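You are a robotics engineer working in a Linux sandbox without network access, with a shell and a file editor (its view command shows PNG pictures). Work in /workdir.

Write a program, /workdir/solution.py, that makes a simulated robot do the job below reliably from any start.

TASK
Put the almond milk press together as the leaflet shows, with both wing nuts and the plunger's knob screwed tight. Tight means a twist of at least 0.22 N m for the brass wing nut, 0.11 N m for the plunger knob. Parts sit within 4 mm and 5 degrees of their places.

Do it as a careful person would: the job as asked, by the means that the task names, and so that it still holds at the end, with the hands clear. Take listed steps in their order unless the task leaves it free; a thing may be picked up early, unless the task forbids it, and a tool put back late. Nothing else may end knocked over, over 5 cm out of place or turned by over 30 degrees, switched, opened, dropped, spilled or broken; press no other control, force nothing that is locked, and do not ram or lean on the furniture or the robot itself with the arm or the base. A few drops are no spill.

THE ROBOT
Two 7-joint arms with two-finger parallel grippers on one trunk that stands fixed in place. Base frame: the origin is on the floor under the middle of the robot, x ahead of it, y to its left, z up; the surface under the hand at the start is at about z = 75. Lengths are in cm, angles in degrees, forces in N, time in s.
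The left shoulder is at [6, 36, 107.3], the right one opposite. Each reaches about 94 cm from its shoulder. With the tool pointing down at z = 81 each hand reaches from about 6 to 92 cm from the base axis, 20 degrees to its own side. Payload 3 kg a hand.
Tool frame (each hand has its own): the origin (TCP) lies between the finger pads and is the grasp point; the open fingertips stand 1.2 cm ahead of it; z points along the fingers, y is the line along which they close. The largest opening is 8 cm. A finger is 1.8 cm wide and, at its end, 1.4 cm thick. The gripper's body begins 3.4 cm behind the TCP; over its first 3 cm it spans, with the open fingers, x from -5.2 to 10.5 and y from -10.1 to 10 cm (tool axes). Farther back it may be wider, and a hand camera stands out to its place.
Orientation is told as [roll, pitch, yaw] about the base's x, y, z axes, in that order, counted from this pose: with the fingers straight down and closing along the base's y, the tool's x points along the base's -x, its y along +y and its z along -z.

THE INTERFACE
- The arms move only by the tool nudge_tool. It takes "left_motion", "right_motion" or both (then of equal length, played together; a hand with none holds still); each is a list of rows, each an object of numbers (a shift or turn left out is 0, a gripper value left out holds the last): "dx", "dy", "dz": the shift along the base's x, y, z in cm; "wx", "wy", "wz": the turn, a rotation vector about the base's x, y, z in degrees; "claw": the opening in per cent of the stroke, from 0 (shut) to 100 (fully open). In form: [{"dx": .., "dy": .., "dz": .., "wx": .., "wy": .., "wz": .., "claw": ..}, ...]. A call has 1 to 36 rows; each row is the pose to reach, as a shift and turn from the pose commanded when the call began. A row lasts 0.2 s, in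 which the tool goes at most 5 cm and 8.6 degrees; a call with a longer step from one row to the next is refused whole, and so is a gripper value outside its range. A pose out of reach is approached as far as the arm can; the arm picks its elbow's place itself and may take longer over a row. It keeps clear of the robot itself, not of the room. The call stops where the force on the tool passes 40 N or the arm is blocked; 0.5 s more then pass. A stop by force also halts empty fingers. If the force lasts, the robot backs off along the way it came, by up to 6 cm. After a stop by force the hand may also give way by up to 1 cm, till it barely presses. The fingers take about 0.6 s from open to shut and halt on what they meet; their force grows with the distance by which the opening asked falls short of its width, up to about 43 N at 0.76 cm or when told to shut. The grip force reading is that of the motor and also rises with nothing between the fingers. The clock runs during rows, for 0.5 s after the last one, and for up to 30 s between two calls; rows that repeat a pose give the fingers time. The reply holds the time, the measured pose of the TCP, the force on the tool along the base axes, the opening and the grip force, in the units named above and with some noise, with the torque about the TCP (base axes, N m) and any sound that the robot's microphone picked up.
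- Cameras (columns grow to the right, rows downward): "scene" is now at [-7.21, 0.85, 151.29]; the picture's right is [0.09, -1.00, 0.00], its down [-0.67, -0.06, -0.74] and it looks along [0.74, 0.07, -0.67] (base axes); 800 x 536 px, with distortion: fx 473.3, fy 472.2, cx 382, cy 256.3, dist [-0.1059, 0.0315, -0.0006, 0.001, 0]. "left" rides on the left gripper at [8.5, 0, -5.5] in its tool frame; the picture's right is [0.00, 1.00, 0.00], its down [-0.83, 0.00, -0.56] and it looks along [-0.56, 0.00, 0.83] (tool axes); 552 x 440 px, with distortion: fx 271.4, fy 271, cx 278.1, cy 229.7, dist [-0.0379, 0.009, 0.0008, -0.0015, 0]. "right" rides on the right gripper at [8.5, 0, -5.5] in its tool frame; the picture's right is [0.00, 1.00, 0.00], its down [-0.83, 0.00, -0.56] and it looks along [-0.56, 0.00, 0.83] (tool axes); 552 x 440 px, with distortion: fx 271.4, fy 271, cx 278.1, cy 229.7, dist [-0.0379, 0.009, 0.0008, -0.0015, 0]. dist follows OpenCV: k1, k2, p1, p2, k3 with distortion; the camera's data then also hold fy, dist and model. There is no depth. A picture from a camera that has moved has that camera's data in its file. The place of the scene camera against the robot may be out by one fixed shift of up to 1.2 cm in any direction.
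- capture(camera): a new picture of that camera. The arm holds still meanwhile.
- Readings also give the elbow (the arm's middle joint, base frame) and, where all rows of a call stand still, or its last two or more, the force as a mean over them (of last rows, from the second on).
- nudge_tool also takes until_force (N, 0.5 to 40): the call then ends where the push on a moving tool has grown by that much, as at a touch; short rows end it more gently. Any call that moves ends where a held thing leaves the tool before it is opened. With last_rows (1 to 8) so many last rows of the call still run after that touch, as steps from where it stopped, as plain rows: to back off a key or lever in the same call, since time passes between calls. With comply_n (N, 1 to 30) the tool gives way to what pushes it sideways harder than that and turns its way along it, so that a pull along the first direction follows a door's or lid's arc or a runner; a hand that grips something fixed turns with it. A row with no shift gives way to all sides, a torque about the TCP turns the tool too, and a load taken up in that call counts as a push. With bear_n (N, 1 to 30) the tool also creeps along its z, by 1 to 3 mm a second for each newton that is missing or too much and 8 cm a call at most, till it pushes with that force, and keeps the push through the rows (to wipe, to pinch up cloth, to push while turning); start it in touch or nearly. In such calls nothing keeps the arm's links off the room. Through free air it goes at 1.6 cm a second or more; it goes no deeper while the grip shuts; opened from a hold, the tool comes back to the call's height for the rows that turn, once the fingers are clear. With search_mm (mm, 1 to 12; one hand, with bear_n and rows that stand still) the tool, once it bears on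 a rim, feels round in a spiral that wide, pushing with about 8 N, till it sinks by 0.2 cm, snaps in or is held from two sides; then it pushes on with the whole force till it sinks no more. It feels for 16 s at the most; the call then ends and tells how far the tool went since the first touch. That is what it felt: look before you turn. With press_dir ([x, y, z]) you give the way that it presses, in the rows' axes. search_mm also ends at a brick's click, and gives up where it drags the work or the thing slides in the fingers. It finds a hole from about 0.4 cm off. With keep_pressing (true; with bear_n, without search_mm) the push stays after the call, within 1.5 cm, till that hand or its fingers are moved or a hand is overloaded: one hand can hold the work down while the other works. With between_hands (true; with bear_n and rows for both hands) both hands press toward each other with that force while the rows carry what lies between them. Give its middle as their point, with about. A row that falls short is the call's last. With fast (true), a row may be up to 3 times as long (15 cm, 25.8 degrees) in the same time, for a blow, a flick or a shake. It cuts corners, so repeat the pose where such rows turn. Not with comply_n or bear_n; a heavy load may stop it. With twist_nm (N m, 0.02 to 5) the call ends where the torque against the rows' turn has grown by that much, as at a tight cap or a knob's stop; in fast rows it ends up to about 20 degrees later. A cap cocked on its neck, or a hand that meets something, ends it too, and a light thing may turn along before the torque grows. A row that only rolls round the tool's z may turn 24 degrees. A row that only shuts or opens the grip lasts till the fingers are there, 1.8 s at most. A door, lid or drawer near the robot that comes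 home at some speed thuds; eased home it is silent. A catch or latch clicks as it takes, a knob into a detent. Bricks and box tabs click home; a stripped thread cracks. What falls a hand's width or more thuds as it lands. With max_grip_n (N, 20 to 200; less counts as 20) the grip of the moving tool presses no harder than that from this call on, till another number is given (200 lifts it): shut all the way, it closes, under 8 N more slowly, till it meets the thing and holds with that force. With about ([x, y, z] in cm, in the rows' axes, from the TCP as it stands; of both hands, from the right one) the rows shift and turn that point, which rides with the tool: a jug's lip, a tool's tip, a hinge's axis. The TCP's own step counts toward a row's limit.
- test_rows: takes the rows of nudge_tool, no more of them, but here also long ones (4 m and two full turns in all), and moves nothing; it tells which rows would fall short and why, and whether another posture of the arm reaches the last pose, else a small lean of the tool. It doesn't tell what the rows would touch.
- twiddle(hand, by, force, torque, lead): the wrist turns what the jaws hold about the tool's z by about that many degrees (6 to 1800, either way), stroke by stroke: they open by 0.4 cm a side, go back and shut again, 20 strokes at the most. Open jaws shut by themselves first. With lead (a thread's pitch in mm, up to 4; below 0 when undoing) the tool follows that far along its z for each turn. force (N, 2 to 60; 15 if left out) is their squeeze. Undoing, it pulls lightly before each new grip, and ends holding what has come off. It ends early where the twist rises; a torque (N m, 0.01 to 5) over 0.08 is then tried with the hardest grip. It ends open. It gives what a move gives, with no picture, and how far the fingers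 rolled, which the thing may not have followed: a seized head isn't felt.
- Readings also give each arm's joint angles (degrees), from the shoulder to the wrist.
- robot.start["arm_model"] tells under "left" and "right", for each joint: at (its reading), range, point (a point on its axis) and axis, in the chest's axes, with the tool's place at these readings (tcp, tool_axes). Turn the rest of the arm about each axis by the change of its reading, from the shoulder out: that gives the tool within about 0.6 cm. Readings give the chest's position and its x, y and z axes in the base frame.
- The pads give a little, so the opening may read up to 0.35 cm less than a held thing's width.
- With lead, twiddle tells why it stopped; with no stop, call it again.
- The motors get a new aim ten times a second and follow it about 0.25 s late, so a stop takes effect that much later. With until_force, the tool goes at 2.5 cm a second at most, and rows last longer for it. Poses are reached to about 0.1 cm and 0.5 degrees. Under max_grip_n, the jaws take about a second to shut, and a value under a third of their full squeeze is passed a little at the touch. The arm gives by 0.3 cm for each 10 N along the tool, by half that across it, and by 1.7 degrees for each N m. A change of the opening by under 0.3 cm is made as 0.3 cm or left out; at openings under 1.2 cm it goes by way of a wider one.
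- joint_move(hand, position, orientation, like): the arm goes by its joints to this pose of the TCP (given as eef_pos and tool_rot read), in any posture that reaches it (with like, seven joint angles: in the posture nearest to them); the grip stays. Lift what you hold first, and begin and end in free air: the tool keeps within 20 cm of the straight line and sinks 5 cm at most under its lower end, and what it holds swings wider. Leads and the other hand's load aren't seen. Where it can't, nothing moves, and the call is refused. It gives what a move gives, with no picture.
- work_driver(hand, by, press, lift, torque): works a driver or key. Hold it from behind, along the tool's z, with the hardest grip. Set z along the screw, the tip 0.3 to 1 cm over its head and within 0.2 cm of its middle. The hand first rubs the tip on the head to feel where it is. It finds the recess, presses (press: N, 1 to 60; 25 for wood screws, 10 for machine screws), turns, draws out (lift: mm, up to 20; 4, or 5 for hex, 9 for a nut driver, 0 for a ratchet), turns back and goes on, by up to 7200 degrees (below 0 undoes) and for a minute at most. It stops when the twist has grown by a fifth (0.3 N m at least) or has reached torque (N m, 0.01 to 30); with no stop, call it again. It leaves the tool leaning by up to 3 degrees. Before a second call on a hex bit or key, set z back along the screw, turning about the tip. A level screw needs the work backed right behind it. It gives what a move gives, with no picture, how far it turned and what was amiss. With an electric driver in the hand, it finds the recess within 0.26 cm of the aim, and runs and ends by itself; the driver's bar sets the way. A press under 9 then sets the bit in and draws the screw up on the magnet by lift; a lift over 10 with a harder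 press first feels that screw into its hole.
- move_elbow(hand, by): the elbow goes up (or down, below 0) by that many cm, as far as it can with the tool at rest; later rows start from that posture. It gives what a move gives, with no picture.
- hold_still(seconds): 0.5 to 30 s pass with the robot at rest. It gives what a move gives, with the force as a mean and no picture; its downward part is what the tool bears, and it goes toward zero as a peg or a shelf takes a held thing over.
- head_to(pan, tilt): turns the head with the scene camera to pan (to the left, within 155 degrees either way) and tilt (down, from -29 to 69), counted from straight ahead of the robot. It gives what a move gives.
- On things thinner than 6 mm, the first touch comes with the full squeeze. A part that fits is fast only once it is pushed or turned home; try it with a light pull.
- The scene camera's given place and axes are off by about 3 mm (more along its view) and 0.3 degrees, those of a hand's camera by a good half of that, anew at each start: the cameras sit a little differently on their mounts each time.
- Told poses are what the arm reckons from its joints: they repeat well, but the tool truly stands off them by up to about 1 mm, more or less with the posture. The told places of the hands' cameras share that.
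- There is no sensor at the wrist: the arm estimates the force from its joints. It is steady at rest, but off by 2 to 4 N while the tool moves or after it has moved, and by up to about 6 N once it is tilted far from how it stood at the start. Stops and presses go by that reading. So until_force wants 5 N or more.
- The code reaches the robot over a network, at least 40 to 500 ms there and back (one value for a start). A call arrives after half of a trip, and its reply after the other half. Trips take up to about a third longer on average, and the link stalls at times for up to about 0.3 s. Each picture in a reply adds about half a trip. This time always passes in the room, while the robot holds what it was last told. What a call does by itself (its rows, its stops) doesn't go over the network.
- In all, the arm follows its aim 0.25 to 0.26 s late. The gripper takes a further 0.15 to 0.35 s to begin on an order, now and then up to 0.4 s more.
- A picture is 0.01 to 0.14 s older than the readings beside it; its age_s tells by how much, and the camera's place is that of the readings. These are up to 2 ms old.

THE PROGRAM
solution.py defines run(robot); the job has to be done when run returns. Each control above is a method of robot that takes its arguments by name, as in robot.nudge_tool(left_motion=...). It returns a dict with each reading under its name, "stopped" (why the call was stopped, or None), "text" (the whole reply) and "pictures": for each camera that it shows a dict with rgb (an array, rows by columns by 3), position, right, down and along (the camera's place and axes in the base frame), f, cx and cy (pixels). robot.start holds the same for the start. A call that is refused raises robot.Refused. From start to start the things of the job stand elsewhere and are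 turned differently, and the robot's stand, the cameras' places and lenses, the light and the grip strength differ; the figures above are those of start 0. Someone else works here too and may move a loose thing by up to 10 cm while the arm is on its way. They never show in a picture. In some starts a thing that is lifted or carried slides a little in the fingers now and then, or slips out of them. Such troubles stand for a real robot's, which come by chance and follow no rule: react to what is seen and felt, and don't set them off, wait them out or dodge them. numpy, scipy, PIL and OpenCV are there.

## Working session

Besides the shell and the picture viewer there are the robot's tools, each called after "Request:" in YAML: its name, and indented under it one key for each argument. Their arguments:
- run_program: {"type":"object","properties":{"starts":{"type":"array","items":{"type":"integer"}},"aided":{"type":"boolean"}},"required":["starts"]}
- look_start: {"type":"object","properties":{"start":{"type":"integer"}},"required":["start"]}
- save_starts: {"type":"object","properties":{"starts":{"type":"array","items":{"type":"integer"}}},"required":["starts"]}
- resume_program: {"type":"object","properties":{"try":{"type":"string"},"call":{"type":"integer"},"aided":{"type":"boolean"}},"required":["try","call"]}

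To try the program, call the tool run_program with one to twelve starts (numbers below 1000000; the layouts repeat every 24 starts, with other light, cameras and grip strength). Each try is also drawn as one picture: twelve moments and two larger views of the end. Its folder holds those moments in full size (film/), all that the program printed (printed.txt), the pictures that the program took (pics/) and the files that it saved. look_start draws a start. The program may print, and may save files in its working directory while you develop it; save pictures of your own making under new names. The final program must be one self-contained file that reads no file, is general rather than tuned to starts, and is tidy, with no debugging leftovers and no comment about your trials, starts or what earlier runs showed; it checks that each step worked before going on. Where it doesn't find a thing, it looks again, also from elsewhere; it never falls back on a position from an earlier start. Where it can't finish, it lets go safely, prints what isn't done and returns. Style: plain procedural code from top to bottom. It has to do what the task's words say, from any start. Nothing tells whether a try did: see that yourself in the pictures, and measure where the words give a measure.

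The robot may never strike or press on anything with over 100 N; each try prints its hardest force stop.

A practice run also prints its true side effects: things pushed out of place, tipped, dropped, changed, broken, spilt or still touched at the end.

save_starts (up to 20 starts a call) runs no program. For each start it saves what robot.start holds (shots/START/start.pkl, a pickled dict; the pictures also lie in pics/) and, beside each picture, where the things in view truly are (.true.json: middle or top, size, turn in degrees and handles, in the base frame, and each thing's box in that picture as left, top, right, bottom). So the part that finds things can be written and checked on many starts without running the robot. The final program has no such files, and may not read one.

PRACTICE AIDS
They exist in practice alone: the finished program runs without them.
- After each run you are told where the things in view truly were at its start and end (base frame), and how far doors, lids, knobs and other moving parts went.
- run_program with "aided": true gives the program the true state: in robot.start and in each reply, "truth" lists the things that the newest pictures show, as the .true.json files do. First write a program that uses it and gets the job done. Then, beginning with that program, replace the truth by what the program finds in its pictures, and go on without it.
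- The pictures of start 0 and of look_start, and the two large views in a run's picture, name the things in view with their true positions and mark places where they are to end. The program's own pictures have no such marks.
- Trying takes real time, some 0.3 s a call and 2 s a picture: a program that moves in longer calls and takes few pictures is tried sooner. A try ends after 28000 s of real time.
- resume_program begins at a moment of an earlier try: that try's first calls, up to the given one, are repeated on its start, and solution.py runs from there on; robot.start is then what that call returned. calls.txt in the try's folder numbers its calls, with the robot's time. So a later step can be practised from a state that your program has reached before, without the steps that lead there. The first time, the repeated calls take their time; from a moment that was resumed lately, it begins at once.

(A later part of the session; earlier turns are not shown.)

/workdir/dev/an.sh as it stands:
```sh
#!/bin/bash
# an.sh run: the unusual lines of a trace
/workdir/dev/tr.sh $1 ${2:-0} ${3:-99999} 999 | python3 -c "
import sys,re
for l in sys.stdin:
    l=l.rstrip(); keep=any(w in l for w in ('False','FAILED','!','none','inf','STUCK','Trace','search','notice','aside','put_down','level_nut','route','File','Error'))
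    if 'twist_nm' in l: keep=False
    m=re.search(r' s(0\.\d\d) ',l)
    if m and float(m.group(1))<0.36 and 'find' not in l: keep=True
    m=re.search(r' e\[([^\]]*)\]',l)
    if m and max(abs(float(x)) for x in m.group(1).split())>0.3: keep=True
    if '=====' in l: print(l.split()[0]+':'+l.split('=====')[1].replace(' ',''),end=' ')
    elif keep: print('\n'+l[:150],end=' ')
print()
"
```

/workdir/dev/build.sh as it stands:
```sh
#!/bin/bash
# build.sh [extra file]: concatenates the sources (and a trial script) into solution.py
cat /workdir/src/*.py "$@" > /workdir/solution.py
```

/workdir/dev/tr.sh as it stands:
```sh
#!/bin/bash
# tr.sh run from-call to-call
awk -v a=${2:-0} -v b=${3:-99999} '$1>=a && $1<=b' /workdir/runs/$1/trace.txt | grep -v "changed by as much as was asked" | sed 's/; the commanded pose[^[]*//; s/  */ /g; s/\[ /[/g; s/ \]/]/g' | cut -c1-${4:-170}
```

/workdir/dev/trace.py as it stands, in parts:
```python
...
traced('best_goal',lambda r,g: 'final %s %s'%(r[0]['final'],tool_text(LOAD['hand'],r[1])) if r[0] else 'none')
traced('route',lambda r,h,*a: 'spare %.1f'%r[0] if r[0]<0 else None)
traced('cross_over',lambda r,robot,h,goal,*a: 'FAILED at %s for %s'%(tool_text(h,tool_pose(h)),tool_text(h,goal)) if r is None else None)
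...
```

View /workdir/runs/033_start36/film.png

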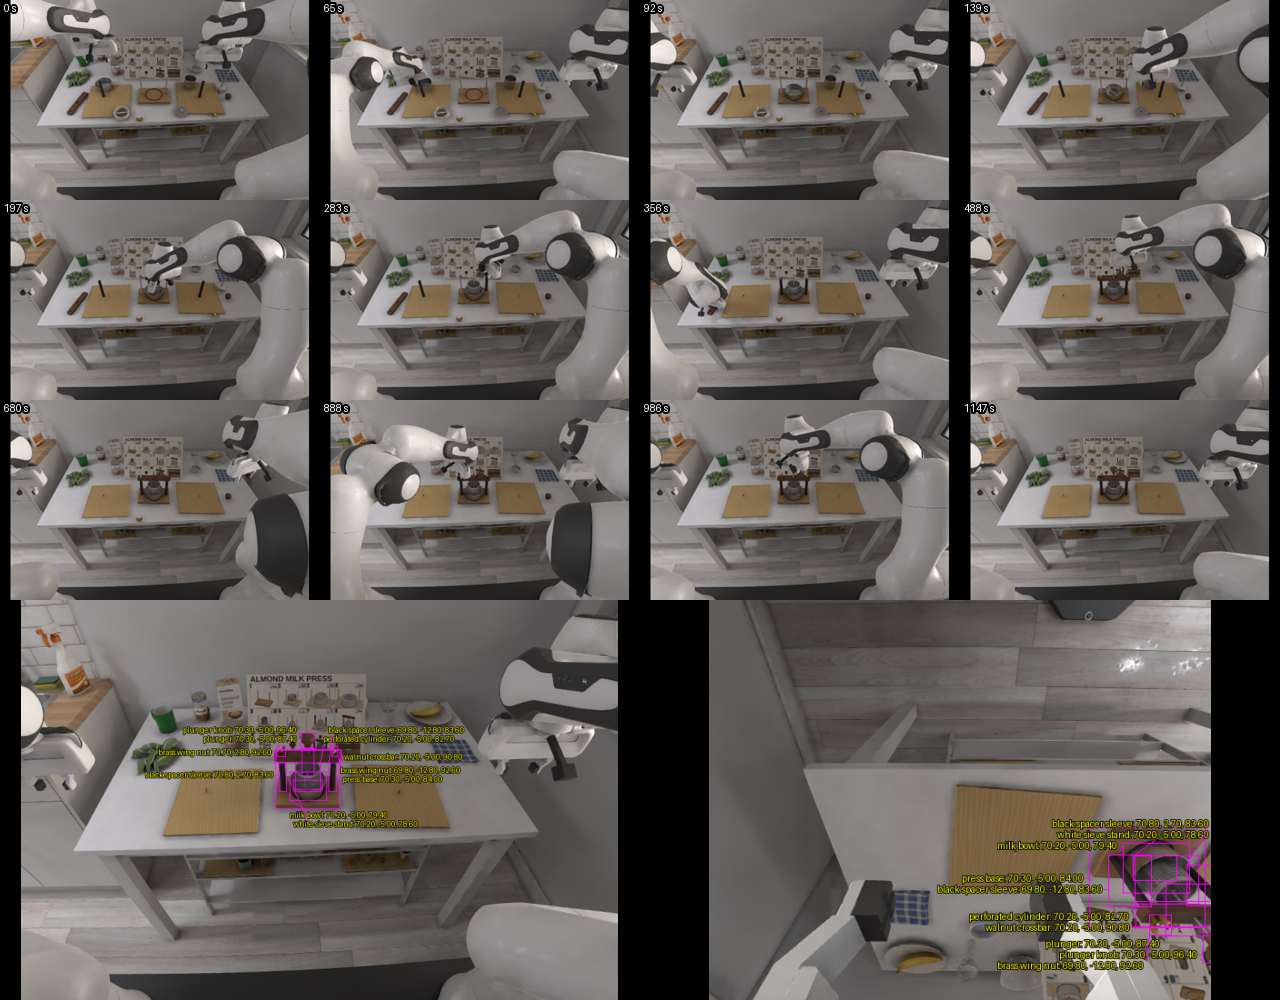

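```bash
cd /workdir; ls runs/033_start36; awk '{print $4}' runs/033_start36/calls.txt | sort | uniq -c; grep -v -E "nudge_tool$|capture$" runs/033_start36/calls.txt | head -20; cat runs/033_start36/printed.txt
```

```text
calls.txt
film
film.png
pics
printed.txt
solution.py
     82 capture
    535 nudge_tool
The press is put together.
```

```bash
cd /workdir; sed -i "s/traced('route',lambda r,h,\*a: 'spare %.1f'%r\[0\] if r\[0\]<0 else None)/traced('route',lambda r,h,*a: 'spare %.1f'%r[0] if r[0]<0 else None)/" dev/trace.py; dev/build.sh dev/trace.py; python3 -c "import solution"
```

```text
(no output)
```

Request:
run_program:
  starts: [32,36,42,44,47,37,38,39]
  aided: true

```text
start 32: the program ran to its end; ended at 1294 s after 643 calls; force stops 1, the hardest at 40 N; side effects: none; picture: runs/034_start32/film.png
truly, at the start (base frame, cm): press base middle [75.0, 5.0, 84.0], turned -90.0 degrees; milk bowl middle [86.7, 23.2, 78.2], turned -173.0 degrees; white sieve stand middle [66.0, 27.3, 77.0], turned 0.0 degrees; sieve disc middle [63.4, -11.8, 76.8], turned 51.0 degrees; perforated cylinder middle [81.4, -14.9, 79.7], turned 11.0 degrees; plunger middle [64.8, -28.9, 84.4], turned -43.0 degrees; walnut crossbar middle [73.8, 45.5, 76.8], turned 0.0 degrees; black spacer sleeve middle [76.8, 38.0, 82.4], turned -90.0 degrees; black spacer sleeve middle [73.3, -25.0, 82.4], turned -90.0 degrees; plunger knob middle [65.7, -44.7, 76.8], turned 28.0 degrees; brass wing nut middle [83.0, 37.5, 76.8], turned -145.0 degrees; brass wing nut middle [90.6, -11.5, 75.8], turned 36.0 degrees; drying board middle [73.8, 34.5, 76.5], turned -90.0 degrees; drying board middle [73.8, -24.5, 76.5], turned -90.0 degrees
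truly, at the end (base frame, cm): press base middle [75.0, 5.0, 84.0], turned -91.0 degrees; milk bowl middle [75.0, 4.9, 79.4], turned -141.0 degrees; white sieve stand middle [75.0, 4.9, 78.6], turned -140.0 degrees; sieve disc middle [75.0, 4.9, 79.6], turned -80.0 degrees; perforated cylinder middle [75.0, 4.9, 82.7], turned -26.0 degrees; plunger middle [75.1, 4.8, 87.4], turned 179.0 degrees; walnut crossbar middle [75.0, 4.9, 90.8], turned -91.0 degrees; black spacer sleeve middle [75.1, 12.8, 83.6], turned 121.0 degrees; black spacer sleeve middle [74.8, -2.9, 83.6], turned -33.0 degrees; plunger knob middle [75.1, 4.8, 96.4], turned -74.0 degrees; brass wing nut middle [75.1, 12.8, 92.6], turned -23.0 degrees; brass wing nut middle [74.8, -2.8, 92.6], turned 96.0 degrees
The press is put together.

start 36: the program ran to its end; ended at 561 s after 302 calls; force stops 0; side effects: none; picture: runs/034_start36/film.png
truly, at the start (base frame, cm): press base middle [70.4, -5.0, 84.0], turned -92.0 degrees; milk bowl middle [80.5, 28.8, 78.2], turned 95.0 degrees; white sieve stand middle [56.0, 14.6, 77.0], turned -85.0 degrees; sieve disc middle [56.3, -20.6, 76.8], turned -118.0 degrees; perforated cylinder middle [78.3, -30.0, 79.7], turned 72.0 degrees; plunger middle [75.5, -52.9, 83.8], turned 87.0 degrees; walnut crossbar middle [66.6, 44.0, 75.8], turned -18.0 degrees; black spacer sleeve middle [71.8, 28.0, 82.4], turned -90.0 degrees; black spacer sleeve middle [68.0, -34.7, 82.4], turned -95.0 degrees; plunger knob middle [66.2, -53.5, 76.8], turned -21.0 degrees; brass wing nut middle [51.9, 4.3, 75.8], turned 94.0 degrees; brass wing nut middle [52.8, -39.9, 76.0], turned 80.0 degrees; drying board middle [68.8, 24.5, 76.5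], turned -90.0 degrees; drying board middle [68.5, -34.3, 76.5], turned -95.0 degrees; lid middle [98.5, 22.5, 84.9], turned -75.0 degrees
truly, at the end (base frame, cm): press base middle [70.3, -4.9, 84.0], turned -92.0 degrees; milk bowl middle [70.2, -4.9, 79.4], turned 147.0 degrees; white sieve stand middle [70.1, -4.9, 78.6], turned -137.0 degrees; perforated cylinder middle [70.1, -4.9, 82.7], turned 131.0 degrees; plunger middle [70.1, -4.9, 87.4], turned -32.0 degrees; walnut crossbar middle [66.6, 44.0, 75.8], turned -18.0 degrees; black spacer sleeve middle [70.5, 2.8, 83.6], turned 89.0 degrees; black spacer sleeve middle [70.2, -12.7, 83.6], turned -40.0 degrees; plunger knob middle [66.2, -53.5, 76.8], turned -21.0 degrees; brass wing nut middle [51.9, 4.3, 75.8], turned 94.0 degrees; brass wing nut middle [52.8, -39.9, 76.0], turned 80.0 degrees
Stopped: the sleeve 2 is lost. Not done: sleeve 2, crossbar, nut 1, nut 2, knob.

start 42: the program ran to its end; ended at 1370 s after 696 calls; force stops 0; side effects: none; picture: runs/034_start42/film.png
truly, at the start (base frame, cm): press base middle [78.7, 1.6, 84.0], turned -90.0 degrees; milk bowl middle [85.6, 22.7, 78.2], turned -90.0 degrees; white sieve stand middle [67.7, 18.1, 77.0], turned 1.0 degrees; sieve disc middle [76.0, -15.9, 76.8], turned -89.0 degrees; perforated cylinder middle [88.4, -19.0, 79.7], turned 78.0 degrees; plunger middle [87.9, -42.4, 84.4], turned 179.0 degrees; walnut crossbar middle [78.8, 40.5, 76.8], turned 0.0 degrees; black spacer sleeve middle [81.8, 33.0, 82.4], turned -90.0 degrees; black spacer sleeve middle [79.3, -30.5, 82.4], turned -94.0 degrees; plunger knob middle [61.6, -27.3, 77.0], turned 75.0 degrees; brass wing nut middle [77.4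, 46.1, 75.8], turned -94.0 degrees; brass wing nut middle [64.1, -8.6, 75.8], turned 49.0 degrees; drying board middle [78.8, 29.5, 76.5], turned -90.0 degrees
truly, at the end (base frame, cm): press base middle [74.5, 1.5, 84.0], turned -90.0 degrees; milk bowl middle [74.6, 1.5, 79.4], turned -105.0 degrees; white sieve stand middle [74.7, 1.5, 78.6], turned 40.0 degrees; perforated cylinder middle [74.6, 1.5, 82.7], turned 93.0 degrees; plunger middle [74.6, 1.5, 87.4], turned 1.0 degrees; walnut crossbar middle [74.5, 1.5, 90.8], turned -91.0 degrees; black spacer sleeve middle [74.7, 9.3, 83.6], turned -113.0 degrees; black spacer sleeve middle [74.4, -6.3, 83.6], turned -160.0 degrees; plunger knob middle [74.6, 1.5, 96.4], turned 144.0 degrees; brass wing nut middle [74.6, 9.3, 92.6], turned -19.0 degrees; brass wing nut middle [74.5, -6.3, 92.6], turned 159.0 degrees
The press is put together.

start 44: the program ran to its end; ended at 1145 s after 637 calls; force stops 0; side effects: none; picture: runs/034_start44/film.png
truly, at the start (base frame, cm): press base middle [70.0, -5.0, 84.0], turned -90.0 degrees; milk bowl middle [81.1, 24.2, 78.2], turned 93.0 degrees; white sieve stand middle [55.5, 0.0, 76.0], turned -39.0 degrees; sieve disc middle [68.5, -54.5, 75.8], turned 23.0 degrees; perforated cylinder middle [82.3, -32.2, 79.7], turned -178.0 degrees; plunger middle [57.1, -36.5, 84.4], turned 149.0 degrees; walnut crossbar middle [71.7, 44.6, 75.8], turned -14.0 degrees; black spacer sleeve middle [71.8, 28.0, 82.4], turned -90.0 degrees; black spacer sleeve middle [70.0, -35.7, 82.4], turned -90.0 degrees; plunger knob middle [63.2, -24.0, 77.8], turned 3.0 degrees; brass wing nut middle [67.5, 7.7, 75.8], turned -146.0 degrees; brass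 wing nut middle [81.8, -17.8, 75.8], turned -39.0 degrees; drying board middle [70.5, -35.2, 76.5], turned -90.0 degrees; drying board middle [68.8, 24.5, 76.5], turned -90.0 degrees
truly, at the end (base frame, cm): press base middle [69.9, -5.2, 84.0], turned -90.0 degrees; milk bowl middle [70.0, -5.2, 79.4], turned 28.0 degrees; white sieve stand middle [70.0, -5.2, 78.6], turned 42.0 degrees; perforated cylinder middle [70.0, -5.3, 82.7], turned -107.0 degrees; plunger middle [69.9, -5.3, 87.4], turned 6.0 degrees; walnut crossbar middle [69.8, -5.3, 90.8], turned -90.0 degrees; black spacer sleeve middle [69.9, 2.6, 83.6], turned 138.0 degrees; black spacer sleeve middle [69.8, -13.0, 83.6], turned -112.0 degrees; plunger knob middle [69.9, -5.3, 96.4], turned -90.0 degrees; brass wing nut middle [69.8, 2.6, 92.6], turned -40.0 degrees; brass wing nut middle [69.9, -13.0, 92.6], turned 173.0 degrees
The press is put together.

start 47: the program ran to its end; ended at 1291 s after 652 calls; force stops 0; side effects: none; picture: runs/034_start47/film.png
truly, at the start (base frame, cm): press base middle [70.0, -10.0, 84.0], turned -90.0 degrees; milk bowl middle [75.6, 12.7, 78.2], turned -90.0 degrees; white sieve stand middle [56.6, -15.3, 76.0], turned -1.0 degrees; sieve disc middle [66.7, -29.7, 76.8], turned -122.0 degrees; perforated cylinder middle [82.9, -11.5, 78.7], turned -74.0 degrees; plunger middle [57.4, -58.1, 83.4], turned -80.0 degrees; walnut crossbar middle [76.9, 35.9, 76.4], turned 166.0 degrees; black spacer sleeve middle [71.8, 23.0, 82.4], turned -90.0 degrees; black spacer sleeve middle [68.6, -39.8, 82.4], turned -89.0 degrees; plunger knob middle [76.2, -34.4, 77.8], turned 27.0 degrees; brass wing nut middle [55.9,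 -1.5, 75.8], turned -153.0 degrees; brass wing nut middle [66.5, -56.2, 75.8], turned -146.0 degrees; drying board middle [68.8, 19.5, 76.5], turned -90.0 degrees; drying board middle [69.1, -39.3, 76.5], turned -89.0 degrees
truly, at the end (base frame, cm): press base middle [70.0, -10.0, 84.0], turned -91.0 degrees; milk bowl middle [70.0, -9.9, 79.4], turned -126.0 degrees; white sieve stand middle [70.0, -9.9, 78.6], turned -49.0 degrees; perforated cylinder middle [70.0, -10.0, 82.7], turned 54.0 degrees; plunger middle [70.0, -10.0, 87.4], turned 162.0 degrees; walnut crossbar middle [69.9, -10.1, 90.8], turned 88.0 degrees; black spacer sleeve middle [70.2, -2.2, 83.6], turned -151.0 degrees; black spacer sleeve middle [69.7, -17.7, 83.6], turned -141.0 degrees; plunger knob middle [70.0, -10.0, 96.4], turned 82.0 degrees; brass wing nut middle [70.2, -2.2, 92.6], turned -38.0 degrees; brass wing nut middle [69.8, -17.8, 92.6], turned 160.0 degrees
The press is put together.

start 37: the program ran to its end; ended at 1083 s after 665 calls; force stops 0; side effects: none; picture: runs/034_start37/film.png
truly, at the start (base frame, cm): press base middle [70.5, -5.5, 84.0], turned -92.0 degrees; milk bowl middle [80.9, 17.3, 78.2], turned -172.0 degrees; white sieve stand middle [57.6, 13.8, 77.0], turned -72.0 degrees; sieve disc middle [66.0, -23.0, 76.8], turned -61.0 degrees; perforated cylinder middle [83.6, -37.9, 79.7], turned -143.0 degrees; plunger middle [72.7, -46.0, 84.4], turned 86.0 degrees; walnut crossbar middle [74.6, 42.2, 75.8], turned 0.0 degrees; black spacer sleeve middle [71.8, 28.0, 82.4], turned -90.0 degrees; black spacer sleeve middle [69.2, -35.0, 82.4], turned -89.0 degrees; plunger knob middle [81.6, -25.4, 77.8], turned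 -7.0 degrees; brass wing nut middle [53.3, 32.4, 75.9], turned 158.0 degrees; brass wing nut middle [58.3, -49.3, 75.9], turned -159.0 degrees; drying board middle [68.8, 24.5, 76.5], turned -90.0 degrees; drying board middle [69.7, -34.5, 76.5], turned -89.0 degrees
truly, at the end (base frame, cm): press base middle [70.5, -5.4, 84.0], turned -93.0 degrees; milk bowl middle [70.5, -5.3, 79.4], turned 148.0 degrees; white sieve stand middle [70.6, -5.3, 78.6], turned -141.0 degrees; perforated cylinder middle [70.6, -5.4, 82.7], turned -36.0 degrees; plunger middle [70.6, -5.5, 87.4], turned -45.0 degrees; walnut crossbar middle [70.6, -5.4, 90.8], turned -93.0 degrees; black spacer sleeve middle [71.0, 2.4, 83.6], turned 151.0 degrees; black spacer sleeve middle [70.0, -13.1, 83.6], turned -123.0 degrees; plunger knob middle [70.6, -5.5, 96.4], turned 97.0 degrees; brass wing nut middle [70.9, 2.4, 92.6], turned -35.0 degrees; brass wing nut middle [70.1, -13.2, 92.6], turned -103.0 degrees
The press is put together.

start 38: the program ran to its end; ended at 1095 s after 653 calls; force stops 0; side effects: none; picture: runs/034_start38/film.png
truly, at the start (base frame, cm): press base middle [65.5, -5.6, 84.0], turned -99.0 degrees; milk bowl middle [76.0, 15.1, 78.2], turned -4.0 degrees; white sieve stand middle [60.2, 12.7, 77.0], turned -14.0 degrees; sieve disc middle [50.5, -25.7, 76.8], turned 174.0 degrees; perforated cylinder middle [67.0, -23.2, 79.7], turned 81.0 degrees; plunger middle [82.2, -38.7, 83.9], turned -57.0 degrees; walnut crossbar middle [69.6, 43.1, 76.3], turned -19.0 degrees; black spacer sleeve middle [66.8, 28.0, 82.4], turned -90.0 degrees; black spacer sleeve middle [63.5, -36.5, 82.4], turned -81.0 degrees; plunger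 knob middle [53.3, -44.7, 77.8], turned 124.0 degrees; brass wing nut middle [48.5, -1.6, 75.8], turned 73.0 degrees; brass wing nut middle [68.4, -50.8, 75.8], turned -8.0 degrees; drying board middle [63.8, 24.5, 76.5], turned -90.0 degrees; drying board middle [63.9, -35.9, 76.5], turned -81.0 degrees; lid middle [93.5, 22.5, 84.9], turned -75.0 degrees; carob jar middle [93.5, 22.5, 80.1], turned -75.0 degrees
truly, at the end (base frame, cm): press base middle [65.5, -5.7, 84.0], turned -100.0 degrees; milk bowl middle [65.5, -5.8, 79.4], turned -19.0 degrees; white sieve stand middle [65.5, -5.7, 78.6], turned -59.0 degrees; perforated cylinder middle [65.6, -5.7, 82.7], turned 91.0 degrees; plunger middle [65.6, -5.6, 87.4], turned -5.0 degrees; walnut crossbar middle [65.5, -5.6, 90.8], turned -100.0 degrees; black spacer sleeve middle [66.8, 2.1, 83.6], turned -16.0 degrees; black spacer sleeve middle [64.2, -13.3, 83.6], turned -131.0 degrees; plunger knob middle [65.6, -5.6, 96.4], turned 123.0 degrees; brass wing nut middle [66.8, 2.0, 92.6], turned -44.0 degrees; brass wing nut middle [64.2, -13.4, 92.6], turned 178.0 degrees; drying board middle [63.9, -35.9, 76.5], turned -81.0 degrees
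The press is put together.

start 39: the program ran to its end; ended at 1032 s after 643 calls; force stops 0; side effects: none; picture: runs/034_start39/film.png
truly, at the start (base frame, cm): press base middle [70.0, 0.0, 84.0], turned -90.0 degrees; milk bowl middle [76.5, 18.0, 78.2], turned -96.0 degrees; white sieve stand middle [62.5, 18.1, 77.0], turned 82.0 degrees; sieve disc middle [56.5, -14.2, 76.6], turned -78.0 degrees; perforated cylinder middle [56.5, -48.4, 78.7], turned 18.0 degrees; plunger middle [74.7, -40.1, 84.4], turned 92.0 degrees; walnut crossbar middle [75.2, 47.3, 76.3], turned -166.0 degrees; black spacer sleeve middle [71.0, 32.7, 82.4], turned -92.0 degrees; black spacer sleeve middle [68.3, -30.0, 82.4], turned -90.0 degrees; plunger knob middle [75.1, -22.6, 77.8], turned 97.0 degrees; brass wing nut middle [51.7, 35.8, 75.8], turned -114.0 degrees; brass wing nut middle [61.5, -34.8, 76.8], turned 32.0 degrees; drying board middle [67.8, 29.3, 76.5], turned -92.0 degrees; drying board middle [68.8, -29.5, 76.5], turned -90.0 degrees
truly, at the end (base frame, cm): press base middle [70.0, -0.1, 84.0], turned -90.0 degrees; milk bowl middle [70.0, -0.1, 79.4], turned -37.0 degrees; white sieve stand middle [70.1, -0.1, 78.6], turned 116.0 degrees; perforated cylinder middle [70.2, -0.1, 82.7], turned -35.0 degrees; plunger middle [70.2, -0.1, 87.4], turned -107.0 degrees; walnut crossbar middle [70.1, -0.1, 90.8], turned 90.0 degrees; black spacer sleeve middle [70.0, 7.8, 83.6], turned 162.0 degrees; black spacer sleeve middle [70.1, -7.9, 83.6], turned -141.0 degrees; plunger knob middle [70.2, -0.1, 96.4], turned -39.0 degrees; brass wing nut middle [70.0, 7.7, 92.6], turned 97.0 degrees; brass wing nut middle [70.0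, -7.9, 92.6], turned 169.0 degrees
The press is put together.
```

```bash
cd /workdir; for s in 36 32; do echo "## $s"; dev/an.sh 034_start$s; done
```

```text
## 36
12:bowl 38:stand 
 57 122.1 measure_load True s0.33 w0.72 stand@[70.4 -5. 83.2] t0 e[0.05 -0.12 0.04] T0 grip [0.06 -0.01 0.49 -0. -0. -1.] 64:disc 89:cylinder 112:plunger 135:sleeve1 159:sleeve2 
 171 320.8 ! left {} stopped in row 5 (left hand): the held thing left the tool[] F [-0.5, 0.8, -1.0] z 91.65 
 177 328.5 search -> None 
 179 333.2 notice_changes ['crossbar'] 
 192 355.2 ! left {} stopped in row 14 (left hand): the held thing left the tool[] F [1.0, 0.6, 0.3] z 95.12 
 192 355.2 cross_over FAILED at left [71.2 15.9 95.] slant 0 span 60 swing 0 bend 56 roll -37 for left [70.5 2.7 108.5] slant 1 span 67 swing 1 bend 7 
 192 355.2 hover -> False 
 198 363.6 search -> None 
 222 406.5 check_seated False s0.91 sleeve 2@[70.4 2.4 83.6] t2 e[-0.07 -0.37 0.] T180 off [-0.47 -0.11 0.] 
 224 410.3 locate True s0.92 sleeve 2@[70.4 2.4 83.6] t2 e[-0.1 -0.36 0.] T180 
 231 422.1 measure_load True s0.86 w1.73 sleeve 2@[70.4 2.4 87.7] t2 e[-0.07 -0.37 0.05] T180 grip [-4.73 -0.03 3.06 0.87 0.01 -0.5] 
 233 425.0 measure_load True s0.88 w1.73 sleeve 2@[70.2 2.7 102.8] t0 e[-0.07 -0.39 0.06] T178 grip [-4.7 -0. 3.05 0.87 0. -0.5] 
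 236 428.8 measure_load True s0.87 w1.73 sleeve 2@[70.2 2.7 100.6] t0 e[-0.07 -0.35 0.15] T178 grip [-4.68 -0. 3.03 0.87 0. -0.5] 
 242 448.5 ! left {'bear_n': 10, 'search_mm': 3, 'press_dir': [0, 0, -1]} [] F [2.3, 1.7, 1.6] z 97.13 
 246 456.6 check_seated False s0.88 sleeve 2@[70.6 2.5 83.6] t1 e[0.02 -0.34 0.] T180 off [-0.43 -0.42 0.] 
 255 472.0 measure_load True s0.89 w1.73 sleeve 2@[70.4 2.5 87.7] t2 e[-0.23 -0.34 0.06] T180 grip [-4.58 0.13 3.19 0.86 -0.02 -0.51] 
 257 474.8 measure_load True s0.88 w1.73 sleeve 2@[70.1 2.8 102.9] t1 e[-0.28 -0.34 0.17] T178 grip [-4.51 0.19 3.17 0.86 -0.03 -0.52] 
 260 478.6 measure_load True s0.70 w1.73 sleeve 2@[70.5 2.8 100.2] t2 e[-0.01 -0.07 -0.34] T177 grip [-5.07 -0.02 3.18 0.87 -0.01 -0.49] 
 270 502.6 ! left {'bear_n': 10, 'search_mm': 3, 'press_dir': [0, 0, -1]} [] F [2.3, 2.7, 2.0] z 97.06 
 274 510.1 check_seated False s0.90 sleeve 2@[70.5 2.5 83.6] t1 e[0.04 -0.3 0.] T180 off [-0.38 -0.43 0.] 
 276 513.5 find sleeve 2 none 
 276 513.5 find sleeve 2 none 
 276 513.5 locate False s0.00 sleeve 2@[70.5 2.5 83.6] t1 e[0.04 -0.3 0.] T180 
 282 525.6 find sleeve 2 none 
 298 547.6 find sleeve 2 none 
## 32
12:bowl 
 27 71.4 measure_load True s0.35 w0.35 bowl@[74.9 5.2 99.4] t0 e[-0.04 0.16 -0.03] T0 grip [0. 4.99 2.91 0.01 0.16 -0.99] 37:stand 
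 51 111.6 measure_load True s0.29 w0.72 stand@[74.9 5.1 98.] t0 e[-0.04 0.11 -0.07] T0 grip [0.03 0. 0.53 0. 0. -1.] 
 54 117.0 measure_load True s0.35 w0.72 stand@[75. 5.1 83.2] t0 e[-0.04 0.1 -0.02] T0 grip [0. 0. 0.54 0. 0. -1.] 61:disc 
 73 152.4 ! left {} stopped in row 5 (left hand): the held thing left the tool[] F [1.2, -0.3, -0.7] z 81.17 
 82 169.7 search -> None 106:cylinder 132:plunger 155:sleeve1 183:sleeve2 209:crossbar 
 235 464.0 ! left {'bear_n': 10, 'search_mm': 3, 'press_dir': [0, 0, -1]} stopped in row 3 (left hand): it sank and bears again, or is held from two s 239:nut1 
 239 469.4 best_pick nut 1 cost inf - goals 1 
 246 496.0 best_pick nut 1 cost inf - goals 1 
 253 511.6 measure_load False s0.26 w0.99 nut 1@[90.6 -11.4 79.9] t90 e[-1.33 1.26 0.02] T91 grip [-0.01 -0.2 1.02 0.41 0.87 0.29] 
 253 511.6 best_goal final False right [65. -16.3 79.1] slant 31 span 52 swing -67 bend 26 roll -71 
 257 534.0 ! right {'until_force': 6} stopped in row 17 (right hand): the held thing left the tool[] F [2.8, 0.4, -0.4] z 77.57 
 259 537.2 set_aside -> None 
 261 541.1 notice_changes ['nut 1'] 
 272 568.3 ! left {'until_force': 6} stopped in row 11 (left hand): the force on the tool passed its limit at 40 N (the readings are from after the st 
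 350 724.7 pull_nut_tight -> False 392:nut2 513:knob 
 513 1010.0 best_pick knob cost inf - goals 1 
 519 1035.5 best_pick knob cost inf - goals 1 
 526 1048.0 best_goal final False right [65.5 -16.4 79.8] slant 59 span 56 swing 77 bend 61 roll 37 
 532 1066.1 set_aside -> None 
```

```bash
cd /workdir; dev/tr.sh 034_start32 252 300 220; for s in 42 44 47 37 38 39; do echo "## $s"; dev/an.sh 034_start$s; done
```

```text
 253 511.6 measure_load False s0.26 w0.99 nut 1@[90.6 -11.4 79.9] t90 e[-1.33 1.26 0.02] T91 grip [-0.01 -0.2 1.02 0.41 0.87 0.29]
 253 511.6 best_goal final False right [65. -16.3 79.1] slant 31 span 52 swing -67 bend 26 roll -71
 257 534.0 ! right {'until_force': 6} stopped in row 17 (right hand): the held thing left the tool[] F [2.8, 0.4, -0.4] z 77.57
 259 537.2 set_aside -> None
 259 537.2 best_pick nut 1 cost 3.3 right [65.5 -17.1 77.2] slant 12 span 54 swing 24 bend 29 roll -94 goals 1
 261 541.1 find nut 1 s0.51 [67.1 -18.1 76.9] t91
 261 541.1 notice_changes ['nut 1']
 261 541.1 best_pick nut 1 cost 3.3 left [66.3 -17.9 77.4] slant 25 span 67 swing 24 bend 26 roll 45 goals 1
 268 559.5 find nut 1 s0.61 [67.1 -17.9 76.7] t90
 268 559.5 find nut 1 s0.61 [67.1 -17.9 76.7] t90
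 268 559.5 locate True s0.57 nut 1@[67.1 -18. 76.7] t90 e[0.01 0.13 -0.08] T90
 268 559.5 best_pick nut 1 cost 3.0 left [66.4 -17.7 77.3] slant 18 span 68 swing 14 bend 33 roll 34 goals 1
 272 568.3 ! left {'until_force': 6} stopped in row 11 (left hand): the force on the tool passed its limit at 40 N (the readings are from after the stop)[] F [2.2, -0.3, 0.4] z 77.43
 272 568.3 feel_down of 3.40 short 0.09 F[2.2, -0.3, 0.4] stop
 275 571.8 measure_load True s0.67 w3.58 nut 1@[67.1 -17.9 80.7] t90 e[-0.06 0.05 -0.1] T90 grip [-0.54 0.01 0.88 0.95 0.01 -0.32]
 275 571.8 best_goal final True left [74.3 -3. 94.2] slant 71 span 64 swing 87 bend 63 roll -56
 278 579.4 measure_load True s0.63 w3.58 nut 1@[74.8 -2.8 96.6] t0 e[0.03 0.12 -0.05] T1 grip [-0.53 0.01 0.87 0.95 0. -0.32]
 278 579.4 locate_press True s0.48 press@[75. 5.1 84.1] t0 e[-0.04 0.13 0.06] T0 yaw 89.1
 281 583.5 measure_load True s0.66 w3.58 nut 1@[74.8 -2.6 94.6] t0 e[-0.06 0.08 -0.05] T1 grip [-0.48 0.01 0.84 0.95 0. -0.32]
 281 583.5 locate_press True s0.46 press@[75. 5.1 84.1] t0 e[-0.03 0.12 0.06] T0 yaw 89.1
 285 590.1 feel_down of 1.60 short 0.46 F[2.7, -0.7, 1.5] stop
 285 590.1 insert -> True
 288 593.2 locate_press True s0.57 press@[74.9 5. 84.1] t0 e[0.01 0.14 0.06] T0 yaw 89.2
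 288 593.2 check_seated True s0.60 nut 1@[74.8 -2.7 93.4] t0 e[-0.1 0.17 -0.02] T0 off [0.04 0. -0.]
 294 608.7 locate_press True s0.55 press@[74.8 4.9 84.1] t0 e[-0.07 0.03 0.06] T0 yaw 89.6
 294 608.7 measure_on_press True s0.65 nut 1@[74.8 -2.9 93.4] t1 e[-0.13 0.02 -0.02] T0 z 92.34
## 42
40:bowl 63:stand 
 76 172.7 ! left {} stopped in row 4 (left hand): the held thing left the tool['heard: thud'] F [0.0, 0.5, 0.8] z 96.44 
 76 172.7 cross_over FAILED at left [67.5 18.1 96.4] slant 1 span 56 swing 0 bend 54 roll 18 for left [74.4 1.6 85.7] slant 0 span 68 swing -0 bend 59 
 76 172.7 hover -> False 
 82 180.6 search -> None 105:disc 129:cylinder 152:plunger 175:sleeve1 
 187 374.3 ! right {} stopped in row 5 (right hand): the held thing left the tool[] F [-0.6, 0.6, 2.1] z 92.32 
 193 382.6 search -> None 217:sleeve2 
 243 480.0 check_seated True s0.72 sleeve 2@[74.3 9.4 83.6] t0 e[-0.31 0.09 -0.] T0 off [-0.01 0.08 -0.] 243:crossbar 268:nut1 
 268 523.7 best_pick nut 1 cost inf - goals 1 
 271 545.6 ! joints nudge_tool right [-100.4 -29. 113.2 94. 27.3 75.5 18.1] [16.7, -19.52, 133.41] 
 274 549.3 best_pick nut 1 cost inf - goals 1 
 281 566.4 best_goal final False right [71.5 -21.8 79.1] slant 8 span 57 swing -12 bend 33 roll 18 
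 283 574.5 ! joints nudge_tool right [-46.1 -39.5 35.5 133.3 22.2 81.4 -9.7] [-0.9, -21.91, 135.9] 
 284 577.0 ! joints joint_move right [2.3 10.5 -2.7 90.5 0.8 78.9 10.5] [19.9, -35.8, 136.91] 
 289 590.1 set_aside -> None 
 292 596.7 notice_changes ['nut 1'] 442:nut2 
 442 863.6 best_pick nut 2 cost inf - goals 1 
 449 887.2 best_pick nut 2 cost inf - goals 1 
 455 901.5 best_goal final False left [71.3 21.6 79.1] slant 4 span 60 swing -2 bend 44 roll -107 
 460 915.5 set_aside -> None 
 462 918.9 notice_changes ['nut 2'] 583:knob 
 587 1151.6 locate True s0.56 knob@[61.3 -27.4 77.1] t98 e[-0.34 -0.07 0.08] T98 
## 44
12:bowl 
 37 79.6 best_pick nut 1 cost inf - goals 0 
 41 94.2 best_pick nut 1 cost inf - goals 0 
 48 107.4 best_goal final False left [61. 16.4 79.2] slant 14 span 54 swing -9 bend 47 roll -155 
 53 120.2 set_aside -> None 53:stand 76:disc 100:cylinder 124:plunger 147:sleeve1 170:sleeve2 197:crossbar 224:nut1 359:nut2 
 359 638.9 best_pick nut 2 cost inf - goals 1 
 365 664.3 best_pick nut 2 cost inf - goals 1 
 372 677.1 best_goal final False right [70.6 -27.6 79.] slant 14 span 61 swing 10 bend 55 roll -150 
 377 689.3 set_aside -> None 518:knob 
 540 968.2 ! right {'bear_n': 10, 'search_mm': 3, 'press_dir': [0, 0, -1]} [] F [-6.4, 0.6, 7.9] z 98.21 
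## 47
12:bowl 37:stand 63:disc 
 65 137.1 notice_changes ['plunger'] 
 78 157.1 ! right {} stopped in row 4 (right hand): the held thing left the tool[] F [0.4, -1.0, 0.1] z 92.54 
 78 157.1 cross_over FAILED at right [66.7 -29.6 92.5] slant 0 span 53 swing -0 bend 46 roll 68 for right [70. -10. 84.1] slant 0 span 60 swing 0 bend 
 78 157.1 hover -> False 
 84 166.2 search -> None 106:cylinder 130:plunger 152:sleeve1 176:sleeve2 202:crossbar 227:nut1 345:nut2 
 345 648.3 best_pick nut 2 cost inf - goals 1 
 350 669.3 best_pick nut 2 cost inf - goals 1 
 357 684.1 best_goal final False right [60.8 -31.7 79.] slant 1 span 46 swing -1 bend 24 roll -71 
 363 700.0 set_aside -> None 
 486 941.1 ! right {} stopped in row 2 (right hand): the held thing left the tool[] F [0.2, 0.4, -0.1] z 93.4 494:knob 
 508 979.1 ! right {} stopped in row 4 (right hand): the held thing left the tool[] F [0.8, 0.0, -0.1] z 92.67 
 508 979.1 cross_over FAILED at right [75.8 -33. 92.7] slant 2 span 62 swing 0 bend 58 roll 12 for right [70.1 -10.1 101.3] slant 1 span 62 swing -0 b 
 508 979.1 hover -> False 
 514 986.9 search -> None 
 525 1027.4 best_goal final False right [69.5 -31.9 79.8] slant 4 span 54 swing -5 bend 30 roll 40 
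 530 1042.6 set_aside -> None 
 533 1050.7 notice_changes ['knob'] 
 555 1104.0 ! right {'bear_n': 10, 'search_mm': 3, 'press_dir': [0, 0, -1]} [] F [3.8, -1.3, 10.8] z 98.13 
## 37
12:bowl 37:stand 63:disc 84:cylinder 107:plunger 130:sleeve1 156:sleeve2 182:crossbar 
 197 314.4 ! left {} stopped in row 12 (left hand): the held thing left the tool['heard: thud'] F [1.0, 2.7, -0.1] z 97.22 
 197 314.4 cross_over FAILED at left [66.5 19.5 97.1] slant 0 span 55 swing 0 bend 53 roll -33 for left [62.6 -1.5 100.7] slant 0 span 61 swing 0 bend 
 197 314.4 hover -> False 
 219 340.0 search -> None 246:nut1 
 246 381.8 best_pick nut 1 cost inf - goals 1 
 250 399.1 best_pick nut 1 cost inf - goals 1 
 257 412.5 best_goal final False left [61.3 16. 79.4] slant 19 span 58 swing 3 bend 59 roll -58 
 262 422.5 set_aside -> None 394:nut2 
 394 621.5 best_pick nut 2 cost inf - goals 1 
 400 643.4 best_pick nut 2 cost inf - goals 1 
 402 649.7 best_pick nut 2 cost inf - goals 1 
 409 661.4 best_goal final False right [69. -26. 79.4] slant 21 span 54 swing -42 bend 30 roll -25 
 414 673.4 set_aside -> None 
 416 676.5 notice_changes ['nut 2'] 
 427 693.9 ! right {} stopped in row 5 (right hand): the held thing left the tool['heard: thud'] F [1.3, 0.6, 0.1] z 90.72 
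 427 693.9 cross_over FAILED at right [68.6 -25.4 90.7] slant 12 span 53 swing 17 bend 39 roll -25 for right [70.1 -13.5 97.2] slant 84 span 62 swing  
 427 693.9 hover -> False 
 433 700.6 search -> None 
 435 706.2 notice_changes ['knob'] 562:knob 
## 38
12:bowl 37:stand 64:disc 91:cylinder 115:plunger 138:sleeve1 
 151 261.4 ! right {} stopped in row 8 (right hand): the held thing left the tool['heard: thud'] F [0.4, -1.9, -0.2] z 104.13 
 151 261.4 cross_over FAILED at right [63.9 -24.7 104.1] slant 0 span 53 swing 0 bend 60 roll 31 for right [64.4 -13.4 108.5] slant 1 span 58 swing 1  
 151 261.4 hover -> False 
 157 267.5 search -> None 181:sleeve2 
 196 335.3 ! left {} stopped in row 15 (left hand): the held thing left the tool[] F [-2.3, 1.0, 1.5] z 95.29 
 196 335.3 cross_over FAILED at left [66.6 13.7 95.2] slant 0 span 56 swing 0 bend 52 roll -60 for left [66.5 2. 108.6] slant 0 span 65 swing 0 bend 7 
 196 335.3 hover -> False 
 202 343.1 search -> None 227:crossbar 
 240 409.5 hover -> False 254:nut1 391:nut2 
 391 640.0 best_pick nut 2 cost inf - goals 1 
 404 676.9 best_goal final False right [71.1 -27.1 79.1] slant 1 span 57 swing -1 bend 37 roll -156 
 409 689.1 set_aside -> None 537:knob 
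 541 894.5 locate False s0.32 knob@[53.3 -44.9 77.8] t1 e[-4.46 1.94 -0.04] T0 
 547 903.0 search -> None 
## 39
12:bowl 
 27 63.6 measure_load True s0.32 w0.38 bowl@[69.9 -0.2 99.5] t0 e[-0.16 0.1 -0.17] T0 grip [-0.06 5.01 2.94 0.01 0.16 -0.99] 37:stand 
 50 93.3 measure_load True s0.35 w0.67 stand@[69.8 -0. 97.9] t2 e[-0.14 0.1 0.02] T0 grip [-0. 0.02 0.61 0.03 -0.01 -1.] 60:disc 84:cylinder 110:plunger 133:sleeve1 157:sleeve2 183:crossbar 
 188 305.4 locate True s0.62 crossbar@[75.2 47.3 75.8] t4 e[-0.02 0.04 -0.49] T7 209:nut1 
 219 354.4 ! left {} stopped in row 5 (left hand): the held thing left the tool[] F [2.1, 0.1, 0.0] z 80.51 
 241 378.7 search -> None 398:nut2 
 401 622.0 ! joints nudge_tool right [104.5 -30.8 -95.3 104.6 -16. 79.4 -107.8] [18.21, -50.21, 134.11] 
 416 652.7 ! joints joint_move right [2.9 10.6 -3.2 90.2 0.7 79.2 75.] [19.9, -35.81, 136.8] 536:knob 
```

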